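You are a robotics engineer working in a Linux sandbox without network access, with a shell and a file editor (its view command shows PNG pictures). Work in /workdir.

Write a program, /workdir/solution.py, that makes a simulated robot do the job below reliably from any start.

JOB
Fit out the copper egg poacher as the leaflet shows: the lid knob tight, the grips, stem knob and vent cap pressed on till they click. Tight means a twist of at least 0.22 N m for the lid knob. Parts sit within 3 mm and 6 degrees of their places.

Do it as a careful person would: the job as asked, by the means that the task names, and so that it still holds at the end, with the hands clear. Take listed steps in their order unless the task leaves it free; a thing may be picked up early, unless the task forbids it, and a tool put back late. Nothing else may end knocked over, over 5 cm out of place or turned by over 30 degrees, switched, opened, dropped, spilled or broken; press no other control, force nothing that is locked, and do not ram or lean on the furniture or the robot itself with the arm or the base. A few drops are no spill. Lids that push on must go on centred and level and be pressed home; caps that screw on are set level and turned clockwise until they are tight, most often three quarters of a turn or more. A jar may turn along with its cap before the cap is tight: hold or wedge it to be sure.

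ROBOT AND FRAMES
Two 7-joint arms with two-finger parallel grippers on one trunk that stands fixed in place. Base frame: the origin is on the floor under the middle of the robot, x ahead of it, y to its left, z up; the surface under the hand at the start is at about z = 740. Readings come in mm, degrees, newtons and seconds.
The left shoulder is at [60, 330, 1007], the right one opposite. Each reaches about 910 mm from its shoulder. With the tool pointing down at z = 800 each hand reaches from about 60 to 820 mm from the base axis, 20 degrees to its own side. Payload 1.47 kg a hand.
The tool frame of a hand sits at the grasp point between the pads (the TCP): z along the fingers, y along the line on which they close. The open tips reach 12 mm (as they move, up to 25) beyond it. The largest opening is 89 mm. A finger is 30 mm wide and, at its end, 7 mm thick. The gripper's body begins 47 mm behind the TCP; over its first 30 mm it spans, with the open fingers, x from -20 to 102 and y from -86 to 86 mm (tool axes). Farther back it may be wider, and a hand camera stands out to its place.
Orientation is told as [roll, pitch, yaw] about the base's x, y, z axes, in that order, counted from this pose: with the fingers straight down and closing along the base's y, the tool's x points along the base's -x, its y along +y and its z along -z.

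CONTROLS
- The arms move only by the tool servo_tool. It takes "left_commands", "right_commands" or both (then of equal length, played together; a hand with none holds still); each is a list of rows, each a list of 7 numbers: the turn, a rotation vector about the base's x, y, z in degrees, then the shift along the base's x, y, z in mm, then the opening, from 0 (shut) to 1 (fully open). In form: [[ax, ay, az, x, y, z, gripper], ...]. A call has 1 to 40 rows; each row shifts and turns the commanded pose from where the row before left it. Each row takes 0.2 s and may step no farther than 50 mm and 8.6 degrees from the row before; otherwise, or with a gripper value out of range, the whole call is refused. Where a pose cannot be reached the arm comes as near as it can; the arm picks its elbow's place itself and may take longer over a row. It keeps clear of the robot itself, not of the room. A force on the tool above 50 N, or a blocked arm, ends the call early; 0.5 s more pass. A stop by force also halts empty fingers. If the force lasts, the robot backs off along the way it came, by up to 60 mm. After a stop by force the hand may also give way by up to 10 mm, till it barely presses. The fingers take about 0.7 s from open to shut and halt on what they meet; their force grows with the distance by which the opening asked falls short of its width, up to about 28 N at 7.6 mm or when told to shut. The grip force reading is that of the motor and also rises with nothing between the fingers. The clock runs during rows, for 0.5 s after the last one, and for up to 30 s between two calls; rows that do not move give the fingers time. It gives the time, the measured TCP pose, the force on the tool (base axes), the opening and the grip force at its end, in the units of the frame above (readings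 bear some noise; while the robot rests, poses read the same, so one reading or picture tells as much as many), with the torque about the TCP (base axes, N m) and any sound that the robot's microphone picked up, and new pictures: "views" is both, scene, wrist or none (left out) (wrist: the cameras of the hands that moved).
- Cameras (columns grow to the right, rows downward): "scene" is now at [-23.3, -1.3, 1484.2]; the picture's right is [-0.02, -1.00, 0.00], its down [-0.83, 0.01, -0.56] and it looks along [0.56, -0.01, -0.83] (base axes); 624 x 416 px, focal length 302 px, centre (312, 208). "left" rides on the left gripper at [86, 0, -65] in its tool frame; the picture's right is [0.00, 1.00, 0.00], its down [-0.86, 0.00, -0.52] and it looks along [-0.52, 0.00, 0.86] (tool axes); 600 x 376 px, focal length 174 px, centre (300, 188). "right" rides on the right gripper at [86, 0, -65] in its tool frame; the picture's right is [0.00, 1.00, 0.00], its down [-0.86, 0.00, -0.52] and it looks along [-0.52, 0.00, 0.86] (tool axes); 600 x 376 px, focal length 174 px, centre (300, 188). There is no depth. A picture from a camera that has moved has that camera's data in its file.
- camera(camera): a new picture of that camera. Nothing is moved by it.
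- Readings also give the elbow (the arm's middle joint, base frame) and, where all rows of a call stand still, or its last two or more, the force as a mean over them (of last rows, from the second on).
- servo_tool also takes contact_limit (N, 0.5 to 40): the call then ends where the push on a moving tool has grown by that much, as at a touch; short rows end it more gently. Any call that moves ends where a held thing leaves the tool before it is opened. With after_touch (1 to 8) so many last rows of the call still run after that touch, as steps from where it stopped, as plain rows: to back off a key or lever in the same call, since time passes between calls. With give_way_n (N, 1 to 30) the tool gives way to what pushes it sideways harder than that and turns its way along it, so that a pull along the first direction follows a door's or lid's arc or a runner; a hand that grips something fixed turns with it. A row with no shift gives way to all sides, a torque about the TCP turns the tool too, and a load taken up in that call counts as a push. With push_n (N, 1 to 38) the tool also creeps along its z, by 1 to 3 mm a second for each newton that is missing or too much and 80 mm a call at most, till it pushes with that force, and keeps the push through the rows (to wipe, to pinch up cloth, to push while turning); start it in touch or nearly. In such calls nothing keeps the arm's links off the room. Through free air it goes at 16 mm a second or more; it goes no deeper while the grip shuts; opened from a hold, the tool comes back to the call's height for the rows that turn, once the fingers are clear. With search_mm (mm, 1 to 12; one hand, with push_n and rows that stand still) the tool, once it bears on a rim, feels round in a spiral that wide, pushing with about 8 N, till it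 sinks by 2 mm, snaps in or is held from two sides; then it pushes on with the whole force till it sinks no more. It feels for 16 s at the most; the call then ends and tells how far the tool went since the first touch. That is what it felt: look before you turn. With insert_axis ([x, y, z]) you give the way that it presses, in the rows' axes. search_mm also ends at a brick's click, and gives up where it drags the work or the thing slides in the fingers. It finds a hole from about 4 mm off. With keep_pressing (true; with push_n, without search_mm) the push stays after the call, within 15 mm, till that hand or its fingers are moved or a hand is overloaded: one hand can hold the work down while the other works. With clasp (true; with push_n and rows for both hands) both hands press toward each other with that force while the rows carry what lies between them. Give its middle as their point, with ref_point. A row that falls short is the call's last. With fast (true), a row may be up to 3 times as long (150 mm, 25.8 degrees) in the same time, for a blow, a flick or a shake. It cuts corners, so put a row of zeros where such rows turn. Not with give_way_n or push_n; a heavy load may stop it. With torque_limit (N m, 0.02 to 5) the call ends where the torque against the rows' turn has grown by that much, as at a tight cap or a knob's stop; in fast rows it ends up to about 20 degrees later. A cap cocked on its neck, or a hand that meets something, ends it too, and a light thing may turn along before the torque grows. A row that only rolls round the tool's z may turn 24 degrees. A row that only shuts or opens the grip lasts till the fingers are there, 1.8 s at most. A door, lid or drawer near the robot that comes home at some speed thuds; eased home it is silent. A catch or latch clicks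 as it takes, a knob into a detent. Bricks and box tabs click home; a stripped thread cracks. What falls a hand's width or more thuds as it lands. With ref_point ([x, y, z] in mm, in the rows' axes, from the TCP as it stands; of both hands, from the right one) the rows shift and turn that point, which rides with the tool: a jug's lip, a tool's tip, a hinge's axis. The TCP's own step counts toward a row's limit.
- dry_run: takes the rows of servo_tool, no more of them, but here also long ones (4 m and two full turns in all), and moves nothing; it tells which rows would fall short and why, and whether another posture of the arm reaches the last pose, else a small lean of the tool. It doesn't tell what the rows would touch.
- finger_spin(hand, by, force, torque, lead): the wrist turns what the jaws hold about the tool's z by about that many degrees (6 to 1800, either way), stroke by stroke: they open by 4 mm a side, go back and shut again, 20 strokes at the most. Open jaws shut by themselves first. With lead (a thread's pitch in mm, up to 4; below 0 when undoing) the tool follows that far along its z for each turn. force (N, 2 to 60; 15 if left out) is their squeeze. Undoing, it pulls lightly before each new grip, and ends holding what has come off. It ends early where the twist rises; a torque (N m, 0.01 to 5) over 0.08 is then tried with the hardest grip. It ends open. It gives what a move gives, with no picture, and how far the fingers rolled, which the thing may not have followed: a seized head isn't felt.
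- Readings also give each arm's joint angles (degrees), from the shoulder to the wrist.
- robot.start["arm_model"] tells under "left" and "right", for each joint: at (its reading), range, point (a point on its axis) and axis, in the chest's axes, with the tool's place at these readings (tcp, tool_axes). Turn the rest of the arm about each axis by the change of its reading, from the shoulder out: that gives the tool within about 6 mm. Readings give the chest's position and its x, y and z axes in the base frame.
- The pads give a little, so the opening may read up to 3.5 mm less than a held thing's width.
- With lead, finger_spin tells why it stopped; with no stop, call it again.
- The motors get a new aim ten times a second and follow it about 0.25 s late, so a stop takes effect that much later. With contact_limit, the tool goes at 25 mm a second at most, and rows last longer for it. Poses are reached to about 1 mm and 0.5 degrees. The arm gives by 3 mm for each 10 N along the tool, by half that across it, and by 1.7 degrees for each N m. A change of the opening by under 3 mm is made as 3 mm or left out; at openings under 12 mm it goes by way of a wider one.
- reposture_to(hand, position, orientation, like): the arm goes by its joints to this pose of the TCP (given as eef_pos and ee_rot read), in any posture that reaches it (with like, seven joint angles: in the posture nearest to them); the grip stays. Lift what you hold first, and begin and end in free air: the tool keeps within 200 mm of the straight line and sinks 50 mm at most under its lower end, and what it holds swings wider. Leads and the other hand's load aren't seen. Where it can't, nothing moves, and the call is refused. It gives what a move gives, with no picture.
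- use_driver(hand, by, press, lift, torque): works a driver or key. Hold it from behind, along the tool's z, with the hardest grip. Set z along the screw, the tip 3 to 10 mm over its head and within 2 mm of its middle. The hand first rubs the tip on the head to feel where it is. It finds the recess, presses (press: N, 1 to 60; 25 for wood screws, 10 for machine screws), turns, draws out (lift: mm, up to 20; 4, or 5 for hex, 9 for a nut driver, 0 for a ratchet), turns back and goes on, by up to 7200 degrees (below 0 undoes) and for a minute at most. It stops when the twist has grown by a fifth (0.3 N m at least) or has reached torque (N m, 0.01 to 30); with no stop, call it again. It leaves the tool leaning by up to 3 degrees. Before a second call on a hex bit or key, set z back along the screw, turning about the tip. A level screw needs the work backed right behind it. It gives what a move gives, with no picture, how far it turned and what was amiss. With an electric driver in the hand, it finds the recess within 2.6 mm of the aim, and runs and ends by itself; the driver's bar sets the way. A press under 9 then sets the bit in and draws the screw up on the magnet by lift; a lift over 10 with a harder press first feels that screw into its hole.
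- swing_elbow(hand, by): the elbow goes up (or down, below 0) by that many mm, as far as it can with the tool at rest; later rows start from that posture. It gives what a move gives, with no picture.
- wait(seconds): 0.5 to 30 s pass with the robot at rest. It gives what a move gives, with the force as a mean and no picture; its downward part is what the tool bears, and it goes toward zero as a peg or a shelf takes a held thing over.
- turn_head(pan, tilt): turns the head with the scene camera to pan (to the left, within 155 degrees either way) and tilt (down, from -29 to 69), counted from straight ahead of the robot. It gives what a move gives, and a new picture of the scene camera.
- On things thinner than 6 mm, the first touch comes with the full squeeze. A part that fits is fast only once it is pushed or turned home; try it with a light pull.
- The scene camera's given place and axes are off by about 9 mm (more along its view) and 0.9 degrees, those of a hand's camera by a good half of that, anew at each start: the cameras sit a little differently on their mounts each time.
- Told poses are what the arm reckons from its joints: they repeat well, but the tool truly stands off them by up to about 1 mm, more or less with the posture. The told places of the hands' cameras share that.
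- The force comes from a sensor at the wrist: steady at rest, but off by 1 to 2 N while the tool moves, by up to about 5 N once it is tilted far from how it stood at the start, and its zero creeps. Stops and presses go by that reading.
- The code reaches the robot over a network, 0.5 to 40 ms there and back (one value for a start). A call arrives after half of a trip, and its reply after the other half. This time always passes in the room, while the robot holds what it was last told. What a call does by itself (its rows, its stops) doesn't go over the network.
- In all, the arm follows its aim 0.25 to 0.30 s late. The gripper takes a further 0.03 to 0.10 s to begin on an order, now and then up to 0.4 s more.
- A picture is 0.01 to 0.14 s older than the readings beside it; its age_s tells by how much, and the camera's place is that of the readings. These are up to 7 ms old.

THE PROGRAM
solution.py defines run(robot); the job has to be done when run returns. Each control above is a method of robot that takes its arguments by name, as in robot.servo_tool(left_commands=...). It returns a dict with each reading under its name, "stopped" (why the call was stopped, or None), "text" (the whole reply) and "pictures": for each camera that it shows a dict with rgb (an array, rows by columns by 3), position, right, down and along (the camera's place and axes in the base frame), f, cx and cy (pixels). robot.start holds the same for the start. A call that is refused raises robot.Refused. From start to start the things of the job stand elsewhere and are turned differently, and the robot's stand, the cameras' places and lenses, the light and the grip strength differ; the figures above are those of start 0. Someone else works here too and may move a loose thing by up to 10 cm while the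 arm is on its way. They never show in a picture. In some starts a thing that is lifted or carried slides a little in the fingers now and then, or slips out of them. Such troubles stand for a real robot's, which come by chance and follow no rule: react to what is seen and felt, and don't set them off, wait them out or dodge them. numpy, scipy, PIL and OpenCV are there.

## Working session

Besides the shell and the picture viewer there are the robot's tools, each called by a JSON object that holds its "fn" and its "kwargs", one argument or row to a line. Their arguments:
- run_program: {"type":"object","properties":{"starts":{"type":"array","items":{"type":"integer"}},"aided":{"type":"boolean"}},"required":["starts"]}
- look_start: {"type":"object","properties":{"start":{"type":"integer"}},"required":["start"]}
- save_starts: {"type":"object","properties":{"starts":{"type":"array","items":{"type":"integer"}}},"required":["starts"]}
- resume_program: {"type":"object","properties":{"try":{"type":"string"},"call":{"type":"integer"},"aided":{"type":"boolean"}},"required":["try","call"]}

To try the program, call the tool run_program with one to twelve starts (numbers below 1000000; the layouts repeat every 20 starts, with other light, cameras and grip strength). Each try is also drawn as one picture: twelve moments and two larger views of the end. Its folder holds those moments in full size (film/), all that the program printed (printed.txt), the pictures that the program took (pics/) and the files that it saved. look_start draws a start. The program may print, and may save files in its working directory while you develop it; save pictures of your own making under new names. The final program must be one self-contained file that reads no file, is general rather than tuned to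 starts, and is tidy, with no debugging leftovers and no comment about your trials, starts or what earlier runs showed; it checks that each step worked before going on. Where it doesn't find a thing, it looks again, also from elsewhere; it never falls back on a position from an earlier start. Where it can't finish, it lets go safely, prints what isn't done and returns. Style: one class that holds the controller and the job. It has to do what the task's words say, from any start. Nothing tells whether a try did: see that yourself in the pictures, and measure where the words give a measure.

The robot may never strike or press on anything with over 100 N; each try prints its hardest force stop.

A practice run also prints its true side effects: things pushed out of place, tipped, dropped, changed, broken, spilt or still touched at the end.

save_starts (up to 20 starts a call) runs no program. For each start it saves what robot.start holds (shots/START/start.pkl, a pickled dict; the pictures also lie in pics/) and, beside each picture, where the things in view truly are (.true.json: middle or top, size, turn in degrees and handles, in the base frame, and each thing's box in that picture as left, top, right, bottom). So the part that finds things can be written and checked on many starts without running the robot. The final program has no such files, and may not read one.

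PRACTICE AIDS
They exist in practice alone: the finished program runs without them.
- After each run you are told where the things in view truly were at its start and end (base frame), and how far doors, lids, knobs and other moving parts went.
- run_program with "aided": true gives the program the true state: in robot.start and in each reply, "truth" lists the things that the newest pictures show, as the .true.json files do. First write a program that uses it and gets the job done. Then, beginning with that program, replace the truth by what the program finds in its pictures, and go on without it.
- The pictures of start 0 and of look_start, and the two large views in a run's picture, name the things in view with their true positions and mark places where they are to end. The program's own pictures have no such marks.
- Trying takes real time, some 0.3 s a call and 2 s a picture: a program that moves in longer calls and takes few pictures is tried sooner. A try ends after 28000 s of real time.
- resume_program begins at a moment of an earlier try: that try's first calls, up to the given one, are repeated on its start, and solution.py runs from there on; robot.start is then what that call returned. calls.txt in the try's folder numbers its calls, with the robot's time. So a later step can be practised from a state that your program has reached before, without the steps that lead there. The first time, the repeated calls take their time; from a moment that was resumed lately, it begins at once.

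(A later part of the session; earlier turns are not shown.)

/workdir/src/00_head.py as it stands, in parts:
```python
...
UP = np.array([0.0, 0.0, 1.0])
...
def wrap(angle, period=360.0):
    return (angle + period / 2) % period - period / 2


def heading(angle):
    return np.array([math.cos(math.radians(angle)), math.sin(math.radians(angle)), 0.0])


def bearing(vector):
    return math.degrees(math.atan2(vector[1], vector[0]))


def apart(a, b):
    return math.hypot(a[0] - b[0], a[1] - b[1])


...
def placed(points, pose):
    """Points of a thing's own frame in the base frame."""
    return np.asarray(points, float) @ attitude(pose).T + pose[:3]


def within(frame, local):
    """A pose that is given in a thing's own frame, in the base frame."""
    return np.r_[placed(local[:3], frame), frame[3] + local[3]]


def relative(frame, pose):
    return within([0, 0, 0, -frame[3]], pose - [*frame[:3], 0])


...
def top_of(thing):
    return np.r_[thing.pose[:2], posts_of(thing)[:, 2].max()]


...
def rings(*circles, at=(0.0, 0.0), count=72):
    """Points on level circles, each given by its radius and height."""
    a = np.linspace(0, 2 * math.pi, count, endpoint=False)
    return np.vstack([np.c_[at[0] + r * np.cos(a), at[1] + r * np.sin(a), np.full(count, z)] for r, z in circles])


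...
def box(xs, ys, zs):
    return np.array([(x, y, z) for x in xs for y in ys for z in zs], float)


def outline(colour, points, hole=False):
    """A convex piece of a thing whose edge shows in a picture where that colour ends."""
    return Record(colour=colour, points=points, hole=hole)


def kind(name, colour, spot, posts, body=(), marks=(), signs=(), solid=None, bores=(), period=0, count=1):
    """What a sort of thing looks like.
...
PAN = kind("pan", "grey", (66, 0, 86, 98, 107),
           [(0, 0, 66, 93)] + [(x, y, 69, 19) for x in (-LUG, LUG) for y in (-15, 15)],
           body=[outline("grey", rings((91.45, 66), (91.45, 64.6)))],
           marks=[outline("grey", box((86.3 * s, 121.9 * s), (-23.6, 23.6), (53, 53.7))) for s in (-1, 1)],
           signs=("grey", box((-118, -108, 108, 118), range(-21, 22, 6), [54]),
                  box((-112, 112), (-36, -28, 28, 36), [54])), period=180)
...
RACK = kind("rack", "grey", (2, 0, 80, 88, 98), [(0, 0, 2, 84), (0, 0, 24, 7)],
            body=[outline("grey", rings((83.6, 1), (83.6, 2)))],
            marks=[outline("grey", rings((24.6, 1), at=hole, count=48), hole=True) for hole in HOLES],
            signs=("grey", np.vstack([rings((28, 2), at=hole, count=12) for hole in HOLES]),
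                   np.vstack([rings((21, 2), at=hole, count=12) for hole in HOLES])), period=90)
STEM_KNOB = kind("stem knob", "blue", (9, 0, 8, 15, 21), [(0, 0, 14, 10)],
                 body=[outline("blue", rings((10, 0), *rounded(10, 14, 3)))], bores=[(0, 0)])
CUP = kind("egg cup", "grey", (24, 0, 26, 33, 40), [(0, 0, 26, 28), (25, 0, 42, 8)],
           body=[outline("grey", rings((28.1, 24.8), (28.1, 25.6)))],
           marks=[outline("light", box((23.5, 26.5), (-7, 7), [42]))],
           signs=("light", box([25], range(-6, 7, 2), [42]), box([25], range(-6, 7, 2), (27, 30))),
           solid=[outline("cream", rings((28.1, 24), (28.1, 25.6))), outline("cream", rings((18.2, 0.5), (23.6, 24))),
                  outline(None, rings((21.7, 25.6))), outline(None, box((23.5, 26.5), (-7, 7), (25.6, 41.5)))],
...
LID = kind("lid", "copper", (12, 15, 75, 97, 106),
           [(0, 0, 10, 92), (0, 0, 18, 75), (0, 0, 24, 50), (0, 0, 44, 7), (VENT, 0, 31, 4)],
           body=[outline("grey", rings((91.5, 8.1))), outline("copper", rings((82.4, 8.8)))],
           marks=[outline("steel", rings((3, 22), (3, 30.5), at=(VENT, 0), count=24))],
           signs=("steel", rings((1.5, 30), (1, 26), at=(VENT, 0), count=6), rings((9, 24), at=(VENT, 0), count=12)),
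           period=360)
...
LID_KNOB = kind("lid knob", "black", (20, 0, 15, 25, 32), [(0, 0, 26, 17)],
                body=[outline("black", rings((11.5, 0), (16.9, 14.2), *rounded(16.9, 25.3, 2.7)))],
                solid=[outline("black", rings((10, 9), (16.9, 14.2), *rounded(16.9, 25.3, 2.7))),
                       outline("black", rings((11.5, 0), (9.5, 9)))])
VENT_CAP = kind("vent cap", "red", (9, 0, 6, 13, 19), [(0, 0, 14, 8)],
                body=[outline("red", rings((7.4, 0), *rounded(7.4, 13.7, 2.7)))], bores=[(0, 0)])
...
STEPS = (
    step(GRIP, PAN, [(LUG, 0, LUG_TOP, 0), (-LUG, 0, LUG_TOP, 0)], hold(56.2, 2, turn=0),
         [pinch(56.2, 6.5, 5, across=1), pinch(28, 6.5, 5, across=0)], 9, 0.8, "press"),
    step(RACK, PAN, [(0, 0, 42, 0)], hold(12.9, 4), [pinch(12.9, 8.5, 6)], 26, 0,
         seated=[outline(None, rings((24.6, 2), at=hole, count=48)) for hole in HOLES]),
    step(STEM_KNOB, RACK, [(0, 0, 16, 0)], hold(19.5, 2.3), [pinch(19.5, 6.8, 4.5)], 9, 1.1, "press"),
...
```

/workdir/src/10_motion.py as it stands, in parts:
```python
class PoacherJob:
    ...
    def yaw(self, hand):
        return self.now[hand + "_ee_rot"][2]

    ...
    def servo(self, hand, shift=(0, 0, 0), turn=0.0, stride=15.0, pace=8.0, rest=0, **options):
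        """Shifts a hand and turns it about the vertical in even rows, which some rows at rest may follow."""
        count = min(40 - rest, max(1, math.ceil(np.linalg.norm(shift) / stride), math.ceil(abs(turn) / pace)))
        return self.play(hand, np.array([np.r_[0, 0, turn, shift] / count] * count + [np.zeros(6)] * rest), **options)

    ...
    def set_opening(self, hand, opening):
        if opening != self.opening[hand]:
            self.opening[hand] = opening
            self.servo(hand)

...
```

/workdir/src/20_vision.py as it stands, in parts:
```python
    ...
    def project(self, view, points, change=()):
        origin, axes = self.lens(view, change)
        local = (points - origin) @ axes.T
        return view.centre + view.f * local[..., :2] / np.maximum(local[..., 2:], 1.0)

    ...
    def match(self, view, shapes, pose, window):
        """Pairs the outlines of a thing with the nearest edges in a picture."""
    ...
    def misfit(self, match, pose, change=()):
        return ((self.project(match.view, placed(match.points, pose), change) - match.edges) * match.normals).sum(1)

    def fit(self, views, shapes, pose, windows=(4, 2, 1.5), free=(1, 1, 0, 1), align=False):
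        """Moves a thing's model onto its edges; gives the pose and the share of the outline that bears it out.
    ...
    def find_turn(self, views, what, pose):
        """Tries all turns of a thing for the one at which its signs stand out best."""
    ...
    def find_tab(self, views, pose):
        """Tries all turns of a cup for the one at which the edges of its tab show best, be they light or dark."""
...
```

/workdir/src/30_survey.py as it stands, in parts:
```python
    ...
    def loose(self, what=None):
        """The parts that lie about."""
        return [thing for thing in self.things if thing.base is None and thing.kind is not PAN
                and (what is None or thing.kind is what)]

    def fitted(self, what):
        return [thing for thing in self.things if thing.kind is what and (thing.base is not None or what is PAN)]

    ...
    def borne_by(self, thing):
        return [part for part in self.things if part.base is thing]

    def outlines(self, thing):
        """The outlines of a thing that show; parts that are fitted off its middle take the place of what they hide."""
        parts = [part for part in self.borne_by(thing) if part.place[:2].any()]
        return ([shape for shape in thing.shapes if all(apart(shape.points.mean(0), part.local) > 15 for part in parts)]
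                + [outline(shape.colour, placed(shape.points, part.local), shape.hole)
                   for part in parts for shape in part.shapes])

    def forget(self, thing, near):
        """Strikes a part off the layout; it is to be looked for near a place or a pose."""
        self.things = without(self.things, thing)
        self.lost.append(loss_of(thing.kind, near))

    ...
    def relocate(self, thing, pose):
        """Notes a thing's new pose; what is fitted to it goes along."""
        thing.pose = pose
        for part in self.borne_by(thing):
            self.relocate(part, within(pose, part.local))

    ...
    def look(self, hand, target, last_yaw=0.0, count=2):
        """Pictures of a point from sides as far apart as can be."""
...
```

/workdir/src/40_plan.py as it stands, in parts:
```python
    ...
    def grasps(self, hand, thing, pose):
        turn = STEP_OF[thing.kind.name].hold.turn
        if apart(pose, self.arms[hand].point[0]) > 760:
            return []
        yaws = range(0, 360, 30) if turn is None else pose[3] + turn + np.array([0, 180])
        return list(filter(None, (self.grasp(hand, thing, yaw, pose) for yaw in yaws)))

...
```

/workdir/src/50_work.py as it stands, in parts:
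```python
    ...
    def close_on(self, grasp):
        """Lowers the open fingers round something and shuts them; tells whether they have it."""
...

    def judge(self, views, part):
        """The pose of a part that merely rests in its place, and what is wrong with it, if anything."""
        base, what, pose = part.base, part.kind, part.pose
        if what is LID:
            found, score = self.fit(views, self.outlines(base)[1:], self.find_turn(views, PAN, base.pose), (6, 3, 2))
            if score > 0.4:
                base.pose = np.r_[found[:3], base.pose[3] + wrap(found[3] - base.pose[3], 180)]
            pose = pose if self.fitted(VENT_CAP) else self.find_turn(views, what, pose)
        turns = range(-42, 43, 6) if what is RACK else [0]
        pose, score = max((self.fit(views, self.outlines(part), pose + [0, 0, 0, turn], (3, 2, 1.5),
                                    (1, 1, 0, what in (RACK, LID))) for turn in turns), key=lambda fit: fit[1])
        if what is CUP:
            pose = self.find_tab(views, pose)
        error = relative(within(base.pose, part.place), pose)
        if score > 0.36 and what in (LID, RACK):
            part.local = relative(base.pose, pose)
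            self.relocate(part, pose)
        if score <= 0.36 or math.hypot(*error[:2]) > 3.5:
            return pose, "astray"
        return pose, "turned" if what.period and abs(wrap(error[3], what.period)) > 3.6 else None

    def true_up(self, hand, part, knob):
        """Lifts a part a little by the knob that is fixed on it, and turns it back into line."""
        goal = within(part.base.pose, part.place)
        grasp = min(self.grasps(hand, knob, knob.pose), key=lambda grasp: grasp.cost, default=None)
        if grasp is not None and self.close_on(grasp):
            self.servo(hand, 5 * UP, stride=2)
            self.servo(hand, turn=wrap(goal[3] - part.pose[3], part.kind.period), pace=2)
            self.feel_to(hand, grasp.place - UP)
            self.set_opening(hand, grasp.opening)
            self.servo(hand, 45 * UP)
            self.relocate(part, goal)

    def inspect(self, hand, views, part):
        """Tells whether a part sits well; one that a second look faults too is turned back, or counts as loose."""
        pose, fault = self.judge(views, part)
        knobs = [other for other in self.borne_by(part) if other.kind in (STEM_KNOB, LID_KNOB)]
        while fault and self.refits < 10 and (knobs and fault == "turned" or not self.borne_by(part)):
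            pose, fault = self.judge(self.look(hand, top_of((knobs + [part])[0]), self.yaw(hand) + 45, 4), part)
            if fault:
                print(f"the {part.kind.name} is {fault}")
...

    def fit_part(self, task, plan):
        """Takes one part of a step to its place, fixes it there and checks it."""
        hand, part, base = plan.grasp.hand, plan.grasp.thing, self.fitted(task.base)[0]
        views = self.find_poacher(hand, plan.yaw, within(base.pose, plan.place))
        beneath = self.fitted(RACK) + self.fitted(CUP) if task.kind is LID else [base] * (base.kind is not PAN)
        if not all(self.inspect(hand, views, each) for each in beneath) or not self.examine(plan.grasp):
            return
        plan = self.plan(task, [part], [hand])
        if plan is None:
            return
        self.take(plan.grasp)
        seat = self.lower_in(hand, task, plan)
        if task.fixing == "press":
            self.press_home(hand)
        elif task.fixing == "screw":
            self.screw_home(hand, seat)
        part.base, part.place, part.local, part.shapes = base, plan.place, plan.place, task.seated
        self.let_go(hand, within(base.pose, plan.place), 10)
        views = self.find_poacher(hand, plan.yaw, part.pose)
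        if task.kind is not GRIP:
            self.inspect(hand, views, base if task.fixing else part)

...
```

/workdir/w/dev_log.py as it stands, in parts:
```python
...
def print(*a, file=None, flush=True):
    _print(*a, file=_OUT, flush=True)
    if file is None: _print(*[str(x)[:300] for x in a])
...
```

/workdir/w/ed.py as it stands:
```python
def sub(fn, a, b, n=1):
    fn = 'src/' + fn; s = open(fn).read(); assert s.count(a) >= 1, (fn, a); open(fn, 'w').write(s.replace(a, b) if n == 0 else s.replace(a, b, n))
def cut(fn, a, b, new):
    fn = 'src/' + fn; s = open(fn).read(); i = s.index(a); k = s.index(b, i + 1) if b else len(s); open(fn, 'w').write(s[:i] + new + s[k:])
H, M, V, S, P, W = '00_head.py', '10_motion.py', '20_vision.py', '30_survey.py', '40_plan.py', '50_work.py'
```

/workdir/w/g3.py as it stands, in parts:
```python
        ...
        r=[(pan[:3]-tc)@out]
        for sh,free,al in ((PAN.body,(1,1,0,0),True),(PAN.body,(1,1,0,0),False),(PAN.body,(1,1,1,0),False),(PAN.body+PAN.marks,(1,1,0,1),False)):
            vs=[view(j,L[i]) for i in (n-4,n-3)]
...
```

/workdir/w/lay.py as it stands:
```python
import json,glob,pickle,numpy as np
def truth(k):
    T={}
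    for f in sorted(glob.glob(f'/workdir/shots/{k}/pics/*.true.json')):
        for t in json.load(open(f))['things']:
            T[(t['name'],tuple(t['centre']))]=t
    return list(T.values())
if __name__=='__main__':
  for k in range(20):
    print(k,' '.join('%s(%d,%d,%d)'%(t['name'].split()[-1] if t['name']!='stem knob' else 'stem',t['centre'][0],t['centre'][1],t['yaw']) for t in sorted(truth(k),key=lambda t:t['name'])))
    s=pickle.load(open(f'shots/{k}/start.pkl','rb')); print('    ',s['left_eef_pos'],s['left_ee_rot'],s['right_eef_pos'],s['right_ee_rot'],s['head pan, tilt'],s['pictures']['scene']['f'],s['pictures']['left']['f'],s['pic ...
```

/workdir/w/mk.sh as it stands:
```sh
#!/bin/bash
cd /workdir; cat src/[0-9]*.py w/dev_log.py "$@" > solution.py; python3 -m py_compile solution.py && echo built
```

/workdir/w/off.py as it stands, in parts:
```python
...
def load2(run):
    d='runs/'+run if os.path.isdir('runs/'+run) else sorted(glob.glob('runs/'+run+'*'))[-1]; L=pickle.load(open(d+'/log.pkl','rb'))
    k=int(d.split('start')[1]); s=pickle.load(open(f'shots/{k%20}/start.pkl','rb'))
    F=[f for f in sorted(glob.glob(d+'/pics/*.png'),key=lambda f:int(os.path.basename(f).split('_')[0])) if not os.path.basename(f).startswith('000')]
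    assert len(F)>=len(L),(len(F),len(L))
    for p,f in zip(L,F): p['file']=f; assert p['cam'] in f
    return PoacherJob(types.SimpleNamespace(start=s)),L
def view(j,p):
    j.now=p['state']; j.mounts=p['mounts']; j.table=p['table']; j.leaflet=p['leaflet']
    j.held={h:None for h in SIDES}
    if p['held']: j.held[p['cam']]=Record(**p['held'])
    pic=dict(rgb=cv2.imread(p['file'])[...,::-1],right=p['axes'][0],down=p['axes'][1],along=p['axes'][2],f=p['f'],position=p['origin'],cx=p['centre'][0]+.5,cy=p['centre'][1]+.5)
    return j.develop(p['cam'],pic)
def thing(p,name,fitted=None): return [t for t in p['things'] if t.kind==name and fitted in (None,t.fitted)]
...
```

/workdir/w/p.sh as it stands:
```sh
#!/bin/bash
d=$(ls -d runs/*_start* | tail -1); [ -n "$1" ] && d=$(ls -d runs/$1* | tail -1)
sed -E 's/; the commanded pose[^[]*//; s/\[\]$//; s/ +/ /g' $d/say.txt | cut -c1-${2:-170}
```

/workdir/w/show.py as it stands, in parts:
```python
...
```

View /workdir/w/o.png

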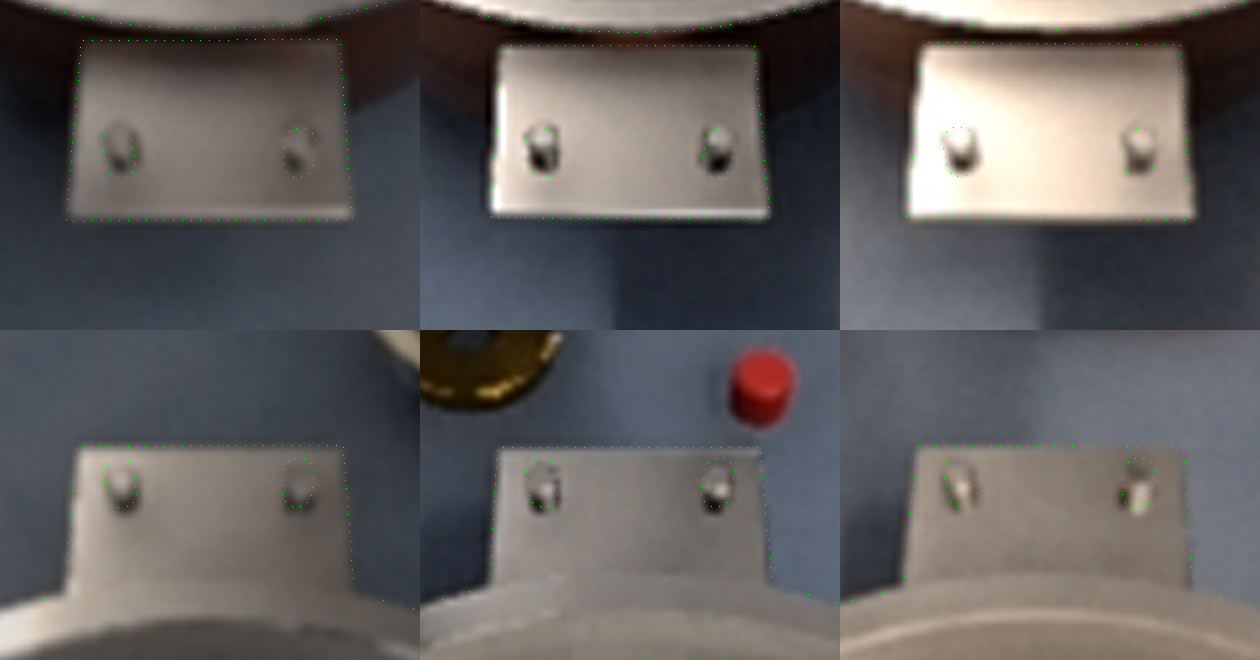

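```bash
cd /workdir; export OMP_NUM_THREADS=1 OPENBLAS_NUM_THREADS=1; cat > w/g4.py <<'EOF'
exec(open('w/off.py').read())
import re,collections
acc=collections.defaultdict(list)
for d in sorted(glob.glob('runs/049*')):
    j,L=load2(os.path.basename(d))
    for i,p in enumerate(L[15:75]):
        if p['cam']=='scene' or p['held'] or not p['mounts'][p['cam']].any(): continue
        P=[x for x in p['truth'] if x['name']=='copper pan']; T=thing(L[15+i+2],'pan')
        if not P or not T or thing(p,'lid',True): continue
        tcp=np.array(p['state'][p['cam']+'_eef_pos']); pan=T[0].pose
        if apart(tcp,pan)>140 or tcp[2]>900 or apart(pan,P[0]['centre'])>3: continue
        true=np.r_[P[0]['centre'][:2],740,pan[3]]; v=view(j,p)
        grips=len(thing(p,'side grip',True))
        m=j.match(v,PAN.body+(PAN.marks if not grips else []),true,3); e=j.misfit(m,true)
        W=placed(m.points,true); rad=W-true[:3]; rad[:,2]=0; rad/=np.linalg.norm(rad,axis=1)[:,None]
        rr=np.hypot(*m.points[:,:2].T); rim=rr<92; rim&=m.points[:,2]>60
        end=(abs(m.points[:,0])>121)&(abs(m.points[:,1])<20); side=(abs(m.points[:,0])>95)&(abs(m.points[:,0])<119)
        n=np.where(rim[:,None],rad,np.where(end[:,None],np.sign(m.points[:,:1])*heading(true[3]),np.sign(m.points[:,1:2])*heading(true[3]+90)))
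        g=((j.project(v,W+n)-j.project(v,W))*m.normals).sum(1)
        ray=W-v.origin; slope=(ray*n).sum(1)/-ray[:,2]
        px=np.linalg.norm(m.edges-v.centre,axis=1)
        for name,sel in (('rim',rim),('end',end),('side',side)):
            for lo,hi in ((-2,-.6),(-.6,-.2),(-.2,.2),(.2,.6),(.6,1),(1,2)):
                s=sel&(slope>lo)&(slope<=hi)&(g>0.2)
                if s.sum()>3: acc[name,lo].append(np.median(-e[s]/g[s]))
for k in sorted(acc): print(k,len(acc[k]),'edge outside model by %.2f +- %.2f mm'%(np.median(acc[k]),np.std(acc[k])/len(acc[k])**.5))
EOF
python3 w/g4.py 2>&1 | grep -v Warn
```

```text
('end', -0.6) 12 edge outside model by 0.95 +- 0.16 mm
('end', -0.2) 2 edge outside model by 0.17 +- 0.02 mm
('end', 0.2) 2 edge outside model by -0.03 +- 0.10 mm
('end', 0.6) 22 edge outside model by 0.10 +- 0.09 mm
('end', 1) 4 edge outside model by -0.49 +- 0.13 mm
('rim', -2) 43 edge outside model by 0.69 +- 0.10 mm
('rim', -0.6) 90 edge outside model by 0.93 +- 0.14 mm
('rim', -0.2) 173 edge outside model by 0.22 +- 0.05 mm
('rim', 0.2) 257 edge outside model by 0.06 +- 0.04 mm
('rim', 0.6) 265 edge outside model by -0.21 +- 0.04 mm
('rim', 1) 176 edge outside model by -0.79 +- 0.08 mm
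('side', -0.6) 14 edge outside model by 0.06 +- 0.20 mm
('side', -0.2) 24 edge outside model by -0.12 +- 0.09 mm
('side', 0.2) 1 edge outside model by 0.13 +- 0.00 mm
('side', 0.6) 13 edge outside model by -0.84 +- 0.17 mm
```

```bash
cd /workdir; export OMP_NUM_THREADS=1 OPENBLAS_NUM_THREADS=1; cat > w/e.py <<'EOF'
exec(open('w/ed.py').read())
sub(H,'rings((91.45, 66), (91.45, 64.6))','rings((91.8, 65.5), (91.8, 64.3))')
sub(H,'box((86.3 * s, 121.9 * s), (-23.6, 23.6), (53, 53.7))','box((86.3 * s, 122.4 * s), (-23.5, 23.5), (52.5, 53.2))')
EOF
python3 w/e.py; sed -i 's/(PAN.body+PAN.marks,(1,1,0,1),False))/(PAN.body+PAN.marks,(1,1,0,1),True))/' w/g3.py; python3 w/g3.py 2>&1 | grep -v Warn | tail -3; python3 w/g4.py 2>&1 | grep -v Warn
```

```text
[ 0.94  0.36  0.44  0.49  0.51  0.54  0.19   nan  0.29  0.25  0.35  0.38   nan  0.41 -0.04]
[0.47 0.53 0.6  0.57 0.48 0.27 0.15  nan 0.16 0.34 0.47 0.15  nan 0.28 0.17]
[22 22 22 22 22 22 22  0 22 22 22 22  0 19 22]
('end', -0.6) 12 edge outside model by 0.20 +- 0.16 mm
('end', -0.2) 2 edge outside model by -0.24 +- 0.02 mm
('end', 0.2) 2 edge outside model by -0.33 +- 0.11 mm
('end', 0.6) 22 edge outside model by -0.04 +- 0.09 mm
('end', 1) 4 edge outside model by -0.34 +- 0.17 mm
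('rim', -2) 44 edge outside model by 0.19 +- 0.10 mm
('rim', -0.6) 93 edge outside model by 0.65 +- 0.17 mm
('rim', -0.2) 173 edge outside model by -0.14 +- 0.05 mm
('rim', 0.2) 257 edge outside model by -0.09 +- 0.04 mm
('rim', 0.6) 265 edge outside model by -0.17 +- 0.04 mm
('rim', 1) 176 edge outside model by -0.56 +- 0.07 mm
('side', -0.6) 14 edge outside model by -0.04 +- 0.18 mm
('side', -0.2) 24 edge outside model by 0.09 +- 0.10 mm
('side', 0.2) 1 edge outside model by 0.51 +- 0.00 mm
('side', 0.6) 13 edge outside model by -0.41 +- 0.17 mm
```

```bash
cd /workdir; export OMP_NUM_THREADS=1 OPENBLAS_NUM_THREADS=1; cat > w/g5.py <<'EOF'
exec(open('w/off.py').read())
import re
C=[]
for d in sorted(glob.glob('runs/049*')+glob.glob('runs/04[0-28]*')):
    S=open(d+'/say.txt').read().splitlines()
    try: j,L=load2(os.path.basename(d))
    except Exception: continue
    for k,l in enumerate(S):
        if 'took side grip' not in l: continue
        n=int(re.search(r'#(\d+)',l)[1])
        if n>=len(L) or not L[n]['held']: continue
        p=L[n]; hand=p['cam']; pan=thing(p,'pan')[0].pose; tcp=np.array(p['state'][hand+'_eef_pos'])
        pl=min(STEPS[0].places,key=lambda pl:apart(within(pan,pl),tcp)); goal=within(pan,pl)
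        if any(L[i]['cam']!=hand or apart(L[i]['state'][hand+'_eef_pos'],goal)>90 for i in (n-4,n-3)): continue
        P=[x for i in (n-4,n-3) for x in L[i]['truth'] if x['name']=='copper pan'][0]
        C.append((j,[view(j,L[i]) for i in (n-4,n-3)],dict(p['mounts']),pan,np.r_[P['centre'][:2],740],heading(bearing(goal-pan))))
print(len(C))
bc=best_change
for swell in (0.5,0):
  for r,z,end,side,zl in ((91.45,66,121.9,23.6,53.7),(91.8,65.5,122.4,23.5,53.2),(91.8,66,122.6,23.4,53.7),(91.6,65.5,122.8,23.3,53.2),(92,66,123,23.4,53.7)):
    best_change=lambda a,b,c: bc(a,b,c,swell)
    sh=[outline('grey',rings((r,z),(r,z-1.3)))]+[outline('grey',box((86.3*s,end*s),(-side,side),(zl-.7,zl))) for s in (-1,1)]
    E=[]
    for j,vs,m,pan,tc,out in C:
        j.mounts=m; o=[v.origin for v in vs]
        a,s=j.fit(vs,sh,pan,(7,3,1.5,1.5),align=True); E.append(((a[:3]-tc)@out,s))
        for v,x in zip(vs,o): v.origin=x
    print(swell,(r,z,end,side,zl),np.mean(E,0).round(2),np.std(E,0).round(2))
EOF
python3 w/g5.py 2>&1 | grep -v Warn
```

```text
46
0.5 (91.45, 66, 121.9, 23.6, 53.7) [0.84 0.81] [0.47 0.06]
0.5 (91.8, 65.5, 122.4, 23.5, 53.2) [0.4 0.8] [0.47 0.06]
0.5 (91.8, 66, 122.6, 23.4, 53.7) [0.3  0.78] [0.48 0.07]
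0.5 (91.6, 65.5, 122.8, 23.3, 53.2) [0.44 0.73] [0.49 0.07]
0.5 (92, 66, 123, 23.4, 53.7) [0.02 0.76] [0.49 0.07]
0 (91.45, 66, 121.9, 23.6, 53.7) [0.54 0.79] [0.45 0.05]
0 (91.8, 65.5, 122.4, 23.5, 53.2) [0.12 0.78] [0.45 0.06]
0 (91.8, 66, 122.6, 23.4, 53.7) [0.05 0.77] [0.45 0.06]
0 (91.6, 65.5, 122.8, 23.3, 53.2) [0.21 0.71] [0.46 0.06]
0 (92, 66, 123, 23.4, 53.7) [-0.22  0.74] [0.46 0.06]
```

```bash
cd /workdir; cat > w/e.py <<'EOF'
exec(open('w/ed.py').read())
sub(H,'rings((91.8, 65.5), (91.8, 64.3))','rings((92, 65.8), (92, 64.5))')
sub(H,'box((86.3 * s, 122.4 * s), (-23.5, 23.5), (52.5, 53.2))','box((86.5 * s, 123 * s), (-23.5, 23.5), (52.8, 53.5))')
cut(W,'    def judge(self','    def fit_part(self','''    def judge(self, views, part):
        """The pose of a part that merely rests in its place, and what is wrong with it, if anything."""
        base, what, pose = part.base, part.kind, part.pose
        if what is LID:
            found, score = self.fit(views, self.outlines(base)[1:], self.find_turn(views, PAN, base.pose), (6, 3, 2))
            if score > 0.4:
                base.pose = np.r_[found[:3], base.pose[3] + wrap(found[3] - base.pose[3], 180)]
            pose = pose if self.fitted(VENT_CAP) else self.find_turn(views, what, pose)
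        carrier, turns = what in (RACK, LID), range(-42, 43, 6) if what is RACK else [0]
        pose, score = max((self.fit(views, self.outlines(part), pose + [0, 0, 0, turn], (3, 2, 1.5), (1, 1, 0, carrier))
                           for turn in turns), key=lambda fit: fit[1])
        if what is CUP:
            pose = self.find_tab(views, pose)
        error = relative(within(base.pose, part.place), pose)
        shift, turn = math.hypot(*error[:2]), abs(wrap(error[3], what.period)) if what.period else 0
        if score > 0.36 and carrier:
            part.local = relative(base.pose, pose)
            self.relocate(part, pose)
        if score <= 0.36 or shift > 3.5:
            return pose, "astray"
        if carrier:
            return pose, "out of true" if shift > 1.5 or turn > 2.5 else None
        return pose, "turned" if turn > 3.6 else None

    def true_up(self, hand, part, handle):
        """Eases the rack or the lid by its handle back to the middle of its play, and into line."""
        goal = within(part.base.pose, part.place)
        grasp = min(self.grasps(hand, handle, handle.pose), key=lambda grasp: grasp.cost, default=None)
        if grasp is not None and self.close_on(grasp):
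            shift, turn = (goal - part.pose)[:3] * [1, 1, 0], wrap(goal[3] - part.pose[3], part.kind.period)
            self.servo(hand, shift + 1.5 * UP, turn, pace=2, rest=1)
            self.servo(hand, -1.5 * UP)
            self.set_opening(hand, grasp.opening)
            self.servo(hand, 45 * UP)
            self.relocate(part, goal)

    def inspect(self, hand, views, part):
        """Tells whether a part sits well; one that a second look faults too is trued up, or counts as loose."""
        pose, fault = self.judge(views, part)
        borne = self.borne_by(part)
        handles = [other for other in borne if other.kind in (STEM_KNOB, LID_KNOB)] if borne else [part]
        for tries_left in (2, 1, 0):
            if not (fault and handles):
                break
            pose, fault = self.judge(self.look(hand, top_of(handles[0]), self.yaw(hand) + 45, 4), part)
            if fault == "out of true" and tries_left:
                self.true_up(hand, part, handles[0])
            elif fault in ("astray", "turned") and not borne and self.refits < 10:
                print(f"the {part.kind.name} is {fault}")
                part.base, part.pose, self.refits = None, pose, self.refits + 1
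                if fault == "astray":
                    self.forget(part, pose)
                return False
        return True

''')
EOF
python3 w/e.py; w/mk.sh
```

```text
built
```

{"fn": "run_program", "kwargs": {
  "starts": [131,132,134,135,136,137,138,139],
  "aided": true
}}

```text
start 131: the program ran to its end; ended at 987 s after 435 calls; force stops 0; side effects: none; picture: runs/051_start131/film.png
truly, at the start (base frame, mm): copper pan middle [406.0, -80.0, 773.0], turned -92.0 degrees; cup rack middle [478.0, 219.0, 752.0], turned -98.0 degrees; egg cup middle [249.0, -116.0, 761.0], turned 82.0 degrees; egg cup middle [282.0, 205.0, 761.0], turned 12.0 degrees; egg cup middle [308.0, 359.0, 761.0], turned 111.0 degrees; egg cup middle [322.0, 110.0, 761.0], turned 64.0 degrees; copper lid middle [586.0, -415.0, 762.0], turned 75.0 degrees; brass knob collar middle [363.0, -264.0, 744.0], turned 13.0 degrees; side grip middle [263.0, 16.0, 747.0], turned -78.0 degrees; side grip middle [553.0, -195.0, 747.0], turned 1.0 degrees; stem knob middle [213.0, 290.0, 747.0], turned -175.0 degrees; lid knob middle [258.0, -187.0, 753.0], turned -83.0 degrees; vent cap middle [395.0, -383.0, 747.0], turned 84.0 degrees; leaflet middle [701.0, 18.0, 873.0], turned -90.0 degrees
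truly, at the end (base frame, mm): copper pan middle [407.0, -78.0, 773.0], turned -91.0 degrees; cup rack middle [407.0, -78.0, 794.0], turned -91.0 degrees; egg cup middle [373.0, -111.0, 782.0], turned -137.0 degrees; egg cup middle [441.0, -113.0, 782.0], turned -47.0 degrees; egg cup middle [442.0, -45.0, 782.0], turned 42.0 degrees; egg cup middle [374.0, -43.0, 782.0], turned 133.0 degrees; copper lid middle [407.0, -78.0, 822.0], turned -91.0 degrees; brass knob collar middle [408.0, -78.0, 828.0], turned 42.0 degrees; side grip middle [405.0, -190.0, 802.0], turned -91.0 degrees; side grip middle [410.0, 34.0, 802.0], turned 90.0 degrees; stem knob middle [407.0, -78.0, 805.0], turned 153.0 degrees; lid knob middle [407.0, -78.0, 846.0], turned -99.0 degrees
END lid-pan [ 0.  0. 49.] yaw 0 cap z 831 r 42
the poacher is fitted out
cpu 102

start 132: the program ran to its end; ended at 1007 s after 450 calls; force stops 0; side effects: none; picture: runs/051_start132/film.png
truly, at the start (base frame, mm): copper pan middle [465.0, 30.0, 773.0], turned -90.0 degrees; cup rack middle [588.0, 306.0, 752.0], turned -97.0 degrees; egg cup middle [390.0, 545.0, 761.0], turned 141.0 degrees; egg cup middle [419.0, 232.0, 761.0], turned 8.0 degrees; egg cup middle [308.0, 423.0, 761.0], turned -58.0 degrees; egg cup middle [606.0, 87.0, 761.0], turned -60.0 degrees; copper lid middle [524.0, -301.0, 762.0], turned -78.0 degrees; brass knob collar middle [405.0, -459.0, 744.0], turned 154.0 degrees; side grip middle [324.0, 12.0, 747.0], turned 97.0 degrees; side grip middle [280.0, -190.0, 747.0], turned 153.0 degrees; stem knob middle [394.0, 395.0, 747.0], turned 56.0 degrees; lid knob middle [300.0, -51.0, 753.0], turned 177.0 degrees; vent cap middle [340.0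, -190.0, 747.0], turned 166.0 degrees; leaflet middle [785.0, -90.0, 873.0], turned -82.0 degrees
truly, at the end (base frame, mm): copper pan middle [468.0, 28.0, 773.0], turned -94.0 degrees; copper lid middle [468.0, 29.0, 822.0], turned -94.0 degrees; brass knob collar middle [468.0, 28.0, 828.0], turned -144.0 degrees; side grip middle [476.0, 140.0, 802.0], turned 87.0 degrees; side grip middle [459.0, -83.0, 802.0], turned 85.0 degrees; lid knob middle [468.0, 29.0, 846.0], turned -173.0 degrees; vent cap middle [465.0, -13.0, 831.0], turned -168.0 degrees
setback: the egg cup slipped out of the left hand
END lid-pan [ 0.  1. 49.] yaw 0 cap z 831 r 42
the poacher is fitted out
cpu 97

start 134: the program ran to its end; ended at 950 s after 431 calls; force stops 0; side effects: none; picture: runs/051_start134/film.png
truly, at the start (base frame, mm): copper pan middle [639.0, 96.0, 773.0], turned -94.0 degrees; cup rack middle [700.0, 374.0, 752.0], turned -73.0 degrees; egg cup middle [446.0, 328.0, 761.0], turned -12.0 degrees; egg cup middle [542.0, 449.0, 761.0], turned -22.0 degrees; egg cup middle [559.0, 620.0, 761.0], turned -46.0 degrees; egg cup middle [534.0, 307.0, 761.0], turned 61.0 degrees; copper lid middle [670.0, -203.0, 762.0], turned 37.0 degrees; brass knob collar middle [495.0, -83.0, 744.0], turned -50.0 degrees; side grip middle [417.0, 112.0, 747.0], turned -174.0 degrees; side grip middle [496.0, 157.0, 747.0], turned -3.0 degrees; stem knob middle [445.0, 220.0, 747.0], turned -51.0 degrees; lid knob middle [494.0, -163.0, 753.0], turned 66.0 degrees; vent cap middle [585.0, -378.0, 747.0], turned 5.0 degrees
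truly, at the end (base frame, mm): copper pan middle [599.0, 58.0, 773.0], turned -95.0 degrees; copper lid middle [600.0, 59.0, 822.0], turned -94.0 degrees; brass knob collar middle [600.0, 58.0, 828.0], turned -24.0 degrees; side grip middle [609.0, 170.0, 802.0], turned -93.0 degrees; side grip middle [590.0, -53.0, 802.0], turned -96.0 degrees; lid knob middle [600.0, 59.0, 846.0], turned 76.0 degrees; stitched buffing mop middle [580.0, -640.0, 1111.0], turned -150.0 degrees
END lid-pan [ 1.  1. 49.] yaw 1 cap z 831 r 42
the poacher is fitted out
cpu 91

start 135: the program ran to its end; ended at 980 s after 437 calls; force stops 0; side effects: none; picture: runs/051_start135/film.png
truly, at the start (base frame, mm): copper pan middle [415.0, -20.0, 773.0], turned -90.0 degrees; cup rack middle [563.0, 240.0, 752.0], turned 119.0 degrees; egg cup middle [241.0, 207.0, 761.0], turned 102.0 degrees; egg cup middle [371.0, 426.0, 761.0], turned 112.0 degrees; egg cup middle [265.0, 21.0, 761.0], turned -85.0 degrees; egg cup middle [369.0, 319.0, 761.0], turned -141.0 degrees; copper lid middle [452.0, -362.0, 762.0], turned -107.0 degrees; brass knob collar middle [286.0, -172.0, 744.0], turned -93.0 degrees; side grip middle [545.0, 29.0, 747.0], turned -171.0 degrees; side grip middle [274.0, 113.0, 747.0], turned 92.0 degrees; stem knob middle [461.0, 469.0, 747.0], turned 139.0 degrees; lid knob middle [263.0, -284.0, 753.0], turned 93.0 degrees; vent cap middle [212.0, -232.0, 747.0], turned -78.0 degrees; leaflet middle [684.0, -101.0, 873.0], turned -90.0 degrees
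truly, at the end (base frame, mm): copper pan middle [434.0, -84.0, 773.0], turned -84.0 degrees; copper lid middle [434.0, -85.0, 822.0], turned -84.0 degrees; brass knob collar middle [434.0, -84.0, 828.0], turned -91.0 degrees; side grip middle [446.0, -195.0, 802.0], turned 96.0 degrees; side grip middle [422.0, 27.0, 802.0], turned 97.0 degrees; lid knob middle [434.0, -85.0, 846.0], turned 116.0 degrees; vent cap middle [439.0, -126.0, 831.0], turned -72.0 degrees
setback: the side grip slipped out of the left hand
END lid-pan [ 0. -1. 49.] yaw 0 cap z 831 r 41
the poacher is fitted out
cpu 94

start 136: the program ran to its end; ended at 1061 s after 490 calls; force stops 0; side effects: none; picture: runs/051_start136/film.png
truly, at the start (base frame, mm): copper pan middle [440.0, 103.0, 773.0], turned 177.0 degrees; cup rack middle [597.0, 335.0, 752.0], turned -61.0 degrees; egg cup middle [362.0, 376.0, 761.0], turned -65.0 degrees; egg cup middle [256.0, 484.0, 761.0], turned -141.0 degrees; egg cup middle [426.0, 627.0, 761.0], turned 0.0 degrees; egg cup middle [418.0, 267.0, 761.0], turned 19.0 degrees; copper lid middle [473.0, -199.0, 762.0], turned 34.0 degrees; brass knob collar middle [255.0, 41.0, 744.0], turned -119.0 degrees; side grip middle [270.0, 179.0, 747.0], turned -26.0 degrees; side grip middle [255.0, -45.0, 747.0], turned 35.0 degrees; stem knob middle [526.0, 520.0, 747.0], turned 81.0 degrees; lid knob middle [223.0, -273.0, 753.0], turned -54.0 degrees; vent cap middle [280.0, -185.0, 747.0], turned -17.0 degrees; leaflet middle [744.0, -24.0, 873.0], turned -91.0 degrees
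truly, at the end (base frame, mm): copper pan middle [447.0, 102.0, 773.0], turned 173.0 degrees; copper lid middle [447.0, 103.0, 822.0], turned 173.0 degrees; brass knob collar middle [447.0, 103.0, 828.0], turned -102.0 degrees; side grip middle [558.0, 88.0, 802.0], turned -7.0 degrees; side grip middle [336.0, 117.0, 802.0], turned -6.0 degrees; lid knob middle [447.0, 103.0, 846.0], turned -53.0 degrees; vent cap middle [405.0, 108.0, 831.0], turned 5.0 degrees
setback: the right hand missed the side grip
END lid-pan [ 0.  1. 49.] yaw 0 cap z 831 r 42
the poacher is fitted out
cpu 105

start 137: the program ran to its end; ended at 1161 s after 523 calls; force stops 0; side effects: none; picture: runs/051_start137/film.png
truly, at the start (base frame, mm): copper pan middle [515.0, 30.0, 773.0], turned -90.0 degrees; cup rack middle [621.0, 296.0, 752.0], turned -74.0 degrees; egg cup middle [353.0, 174.0, 761.0], turned -16.0 degrees; egg cup middle [403.0, 347.0, 761.0], turned 148.0 degrees; egg cup middle [595.0, 485.0, 761.0], turned -154.0 degrees; egg cup middle [463.0, 243.0, 761.0], turned 51.0 degrees; copper lid middle [568.0, -258.0, 762.0], turned -70.0 degrees; brass knob collar middle [385.0, -199.0, 744.0], turned 84.0 degrees; side grip middle [372.0, 48.0, 747.0], turned -135.0 degrees; side grip middle [345.0, -53.0, 747.0], turned -168.0 degrees; stem knob middle [475.0, 550.0, 747.0], turned 166.0 degrees; lid knob middle [351.0, -326.0, 753.0], turned -142.0 degrees; vent cap middle [308.0, -210.0, 747.0], turned -12.0 degrees
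truly, at the end (base frame, mm): copper pan middle [485.0, -23.0, 773.0], turned -91.0 degrees; cup rack middle [485.0, -23.0, 794.0], turned -91.0 degrees; egg cup middle [519.0, -58.0, 782.0], turned -46.0 degrees; egg cup middle [452.0, 11.0, 782.0], turned 135.0 degrees; egg cup middle [451.0, -57.0, 782.0], turned -135.0 degrees; egg cup middle [521.0, 10.0, 782.0], turned 44.0 degrees; copper lid middle [486.0, -23.0, 822.0], turned -91.0 degrees; brass knob collar middle [486.0, -23.0, 828.0], turned 112.0 degrees; side grip middle [483.0, -135.0, 802.0], turned -92.0 degrees; side grip middle [487.0, 89.0, 802.0], turned -91.0 degrees; stem knob middle [485.0, -23.0, 805.0], turned 124.0 degrees; lid knob middle [486.0, -23.0, 846.0], turned -128.0 degrees; vent cap middle [486.0, -65.0, 831.0], turned -12.0 degrees
setback: the poacher isn't where it was
setback: the side grip doesn't go in
END lid-pan [ 1.  0. 49.] yaw 0 cap z 831 r 42
the poacher is fitted out
cpu 109

start 138: the program ran to its end; ended at 1027 s after 480 calls; force stops 0; side effects: none; picture: runs/051_start138/film.png
truly, at the start (base frame, mm): copper pan middle [421.0, 23.0, 773.0], turned -90.0 degrees; cup rack middle [518.0, 298.0, 752.0], turned -175.0 degrees; egg cup middle [312.0, 461.0, 761.0], turned 160.0 degrees; egg cup middle [291.0, 350.0, 761.0], turned 29.0 degrees; egg cup middle [518.0, 480.0, 761.0], turned 103.0 degrees; egg cup middle [368.0, 238.0, 761.0], turned 48.0 degrees; copper lid middle [533.0, -329.0, 762.0], turned -41.0 degrees; brass knob collar middle [312.0, -157.0, 744.0], turned -168.0 degrees; side grip middle [273.0, 142.0, 747.0], turned 161.0 degrees; side grip middle [284.0, 32.0, 747.0], turned 14.0 degrees; stem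 knob middle [237.0, 255.0, 747.0], turned -97.0 degrees; lid knob middle [285.0, -279.0, 753.0], turned 94.0 degrees; vent cap middle [339.0, -330.0, 747.0], turned 72.0 degrees; leaflet middle [744.0, 84.0, 873.0], turned -96.0 degrees
truly, at the end (base frame, mm): copper pan middle [421.0, 24.0, 773.0], turned -91.0 degrees; cup rack middle [421.0, 24.0, 794.0], turned 179.0 degrees; egg cup middle [388.0, 57.0, 782.0], turned 135.0 degrees; egg cup middle [455.0, -11.0, 782.0], turned -45.0 degrees; egg cup middle [386.0, -10.0, 782.0], turned -134.0 degrees; egg cup middle [456.0, 57.0, 782.0], turned 45.0 degrees; copper lid middle [422.0, 24.0, 822.0], turned -90.0 degrees; brass knob collar middle [422.0, 24.0, 828.0], turned -168.0 degrees; side grip middle [420.0, -88.0, 802.0], turned 89.0 degrees; side grip middle [423.0, 136.0, 802.0], turned 90.0 degrees; stem knob middle [421.0, 24.0, 805.0], turned -128.0 degrees; lid knob middle [422.0, 24.0, 846.0], turned 109.0 degrees; vent cap middle [421.0, -18.0, 831.0], turned 101.0 degrees; stitched buffing mop middle [380.0, -740.0, 1111.0], turned -150.0 degrees
setback: the lid slipped out of the right hand
setback: the lid slipped out of the right hand
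END lid-pan [ 1.  0. 49.] yaw 1 cap z 831 r 42
the poacher is fitted out
cpu 115

start 139: the program ran to its end; ended at 968 s after 429 calls; force stops 0; side effects: none; picture: runs/051_start139/film.png
truly, at the start (base frame, mm): copper pan middle [415.0, 80.0, 773.0], turned -90.0 degrees; cup rack middle [601.0, 448.0, 752.0], turned 74.0 degrees; egg cup middle [248.0, 276.0, 761.0], turned -32.0 degrees; egg cup middle [370.0, 586.0, 761.0], turned -31.0 degrees; egg cup middle [554.0, 261.0, 761.0], turned -51.0 degrees; egg cup middle [340.0, 279.0, 761.0], turned 85.0 degrees; copper lid middle [433.0, -282.0, 762.0], turned 144.0 degrees; brass knob collar middle [242.0, -106.0, 744.0], turned 47.0 degrees; side grip middle [564.0, 20.0, 747.0], turned 137.0 degrees; side grip middle [537.0, -101.0, 747.0], turned 155.0 degrees; stem knob middle [424.0, 298.0, 747.0], turned -76.0 degrees; lid knob middle [448.0, -104.0, 753.0], turned -126.0 degrees; vent cap middle [315.0, -96.0, 747.0], turned 165.0 degrees; leaflet middle [724.0, 22.0, 873.0], turned -91.0 degrees
truly, at the end (base frame, mm): copper pan middle [413.0, 83.0, 773.0], turned -92.0 degrees; copper lid middle [413.0, 83.0, 822.0], turned -92.0 degrees; brass knob collar middle [413.0, 83.0, 828.0], turned 40.0 degrees; side grip middle [408.0, -28.0, 802.0], turned 87.0 degrees; side grip middle [418.0, 195.0, 802.0], turned 89.0 degrees; lid knob middle [413.0, 83.0, 846.0], turned -144.0 degrees; vent cap middle [411.0, 41.0, 831.0], turned -167.0 degrees; stitched buffing mop middle [380.0, -690.0, 1111.0], turned -150.0 degrees; stitched buffing mop middle [580.0, -690.0, 1111.0], turned 170.0 degrees
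END lid-pan [ 0.  0. 49.] yaw 0 cap z 831 r 42
the poacher is fitted out
cpu 86
```

```bash
cd /workdir; for d in runs/051*; do echo "$d: searches $(grep 'SEARCH \[' -B8 $d/say.txt | grep -E 'took|SEARCH' | grep -B1 SEARCH | grep took | awk '{print $4}' | tr '\n' ' ') trued $(grep TRUED $d/say.txt | awk '{print $5}' | tr '\n' ' ') $(grep tighten $d/say.txt | sed -E 's/.*tighten (\w+) \(([^,]*), ([0-9]+)\).* T([-0-9.]+).*/\1 \2 \3 \4;/' | tr '\n' ' ')"; done; w/p.sh 051_start137 170 | grep -B9 -A1 "doesn't go"| grep -v survey; w/p.sh 051_start136 200 | grep -B3 -A9 "missed" | grep -v survey; tail -3 runs/051_start139/calls.txt; grep == runs/051_start139/say.txt | tail -2
```

```text
runs/051_start131: searches side  trued rack lid  True 0.0 15 0.30; 
runs/051_start132: searches stem collar lid  trued rack lid  True 0.0 15 0.29; 
runs/051_start134: searches  trued rack lid  True 0.0 15 0.31; 
runs/051_start135: searches collar  trued lid  True -0.01 15 0.28; 
runs/051_start136: searches collar vent  trued rack rack lid  True 0.0 15 0.44; 
runs/051_start137: searches side stem collar vent  trued rack lid  True -0.01 15 0.29; 
runs/051_start138: searches  trued rack lid  True -0.01 15 0.30; 
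runs/051_start139: searches side side stem collar  trued rack lid lid  True -0.01 15 0.28; 
 131 #24 poacher [487.78 -26.23 740. 91.02] d [-0.17 -0.32 0. 0.17] 0.94
 131 #24 == side grip call 64 lost side grip
 142 #28 leads side grip [353.78 -40.23 746. 0.32] [353.78 -70.23 746. 0.31] [ 431.78 -100.23 758. 0.18] [353.78 -58.23 776. 0.18]
 160 #34 identify side grip [354. -40. 746.] [351. -55. 740. 12. -0. -1.] tilt 1 sc 0.98 true err [-0.4 -0.4 0.5] tilt 0
 160 #34 == side grip call 84
 173 #36 poacher [487.76 -25.65 740. 90.86] d [-0.02 0.58 0. -0.17] 0.71
 194 #38 took side grip left [350.61 -55.55 740. 12.23] yaw 12 lean 0 0 off [-0.43 -0. 24.4 ] w 56.0
 220 #39 SEARCH [-1.9 -1.9 -0.1] [ 1.1 -0.6 7.7] None 
 239 #39 SEARCH [ 2.9 1.4 -0.6] [-4.8 -0.7 10.3] None 
setback: the side grip doesn't go in
 240 #39 == side grip call 107
 116 #22 == side grip call 59
 123 #24 poacher [440.01 102.17 740. 175.32] d [ 0.1 0.11 0. -0.15] 0.65
 150 #26 MISS [270.24 179.07 763.58] yaw 334 lean 0 0 width 56.2 last ('short by', array([ 0.06, -0.17, 0.52]), 'w', 0.0)
setback: the right hand missed the side grip
 150 #26 == side grip call 76 lost side grip
 161 #28 poacher [440.77 101.68 740. 175.37] d [ 0.77 -0.5 0. 0.05] 0.86
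 161 #28 == side grip call 82 lost side grip
 180 #32 leads side grip [354.77 183.68 746. 0.4 ] [348.77 213.68 746. 0.3 ] [336.77 195.68 770. 0.24] [342.77 153.68 848. 0.19]
 197 #38 identify side grip [355. 184. 746.] [345. 199. 740. 19. -2. 7.] tilt 7 sc 0.88 true err [ 0.3 -0.5 0.1] tilt 0
 197 #38 == side grip call 104
 224 #40 took side grip right [346.29 199.61 740. 18.33] yaw -72 lean 0 0 off [-7.01 -0. 26.8 ] w 28.1
 235 #40 set down [305. 230. 740. 18.33] yaw -72 pitch 0
 235 #40 == side grip call 120
427 965.4 s reposture_to
428 965.4 s camera
429 967.6 s reposture_to
  716 #101 == lid knob call 319
  905 #116 == vent cap call 397
```

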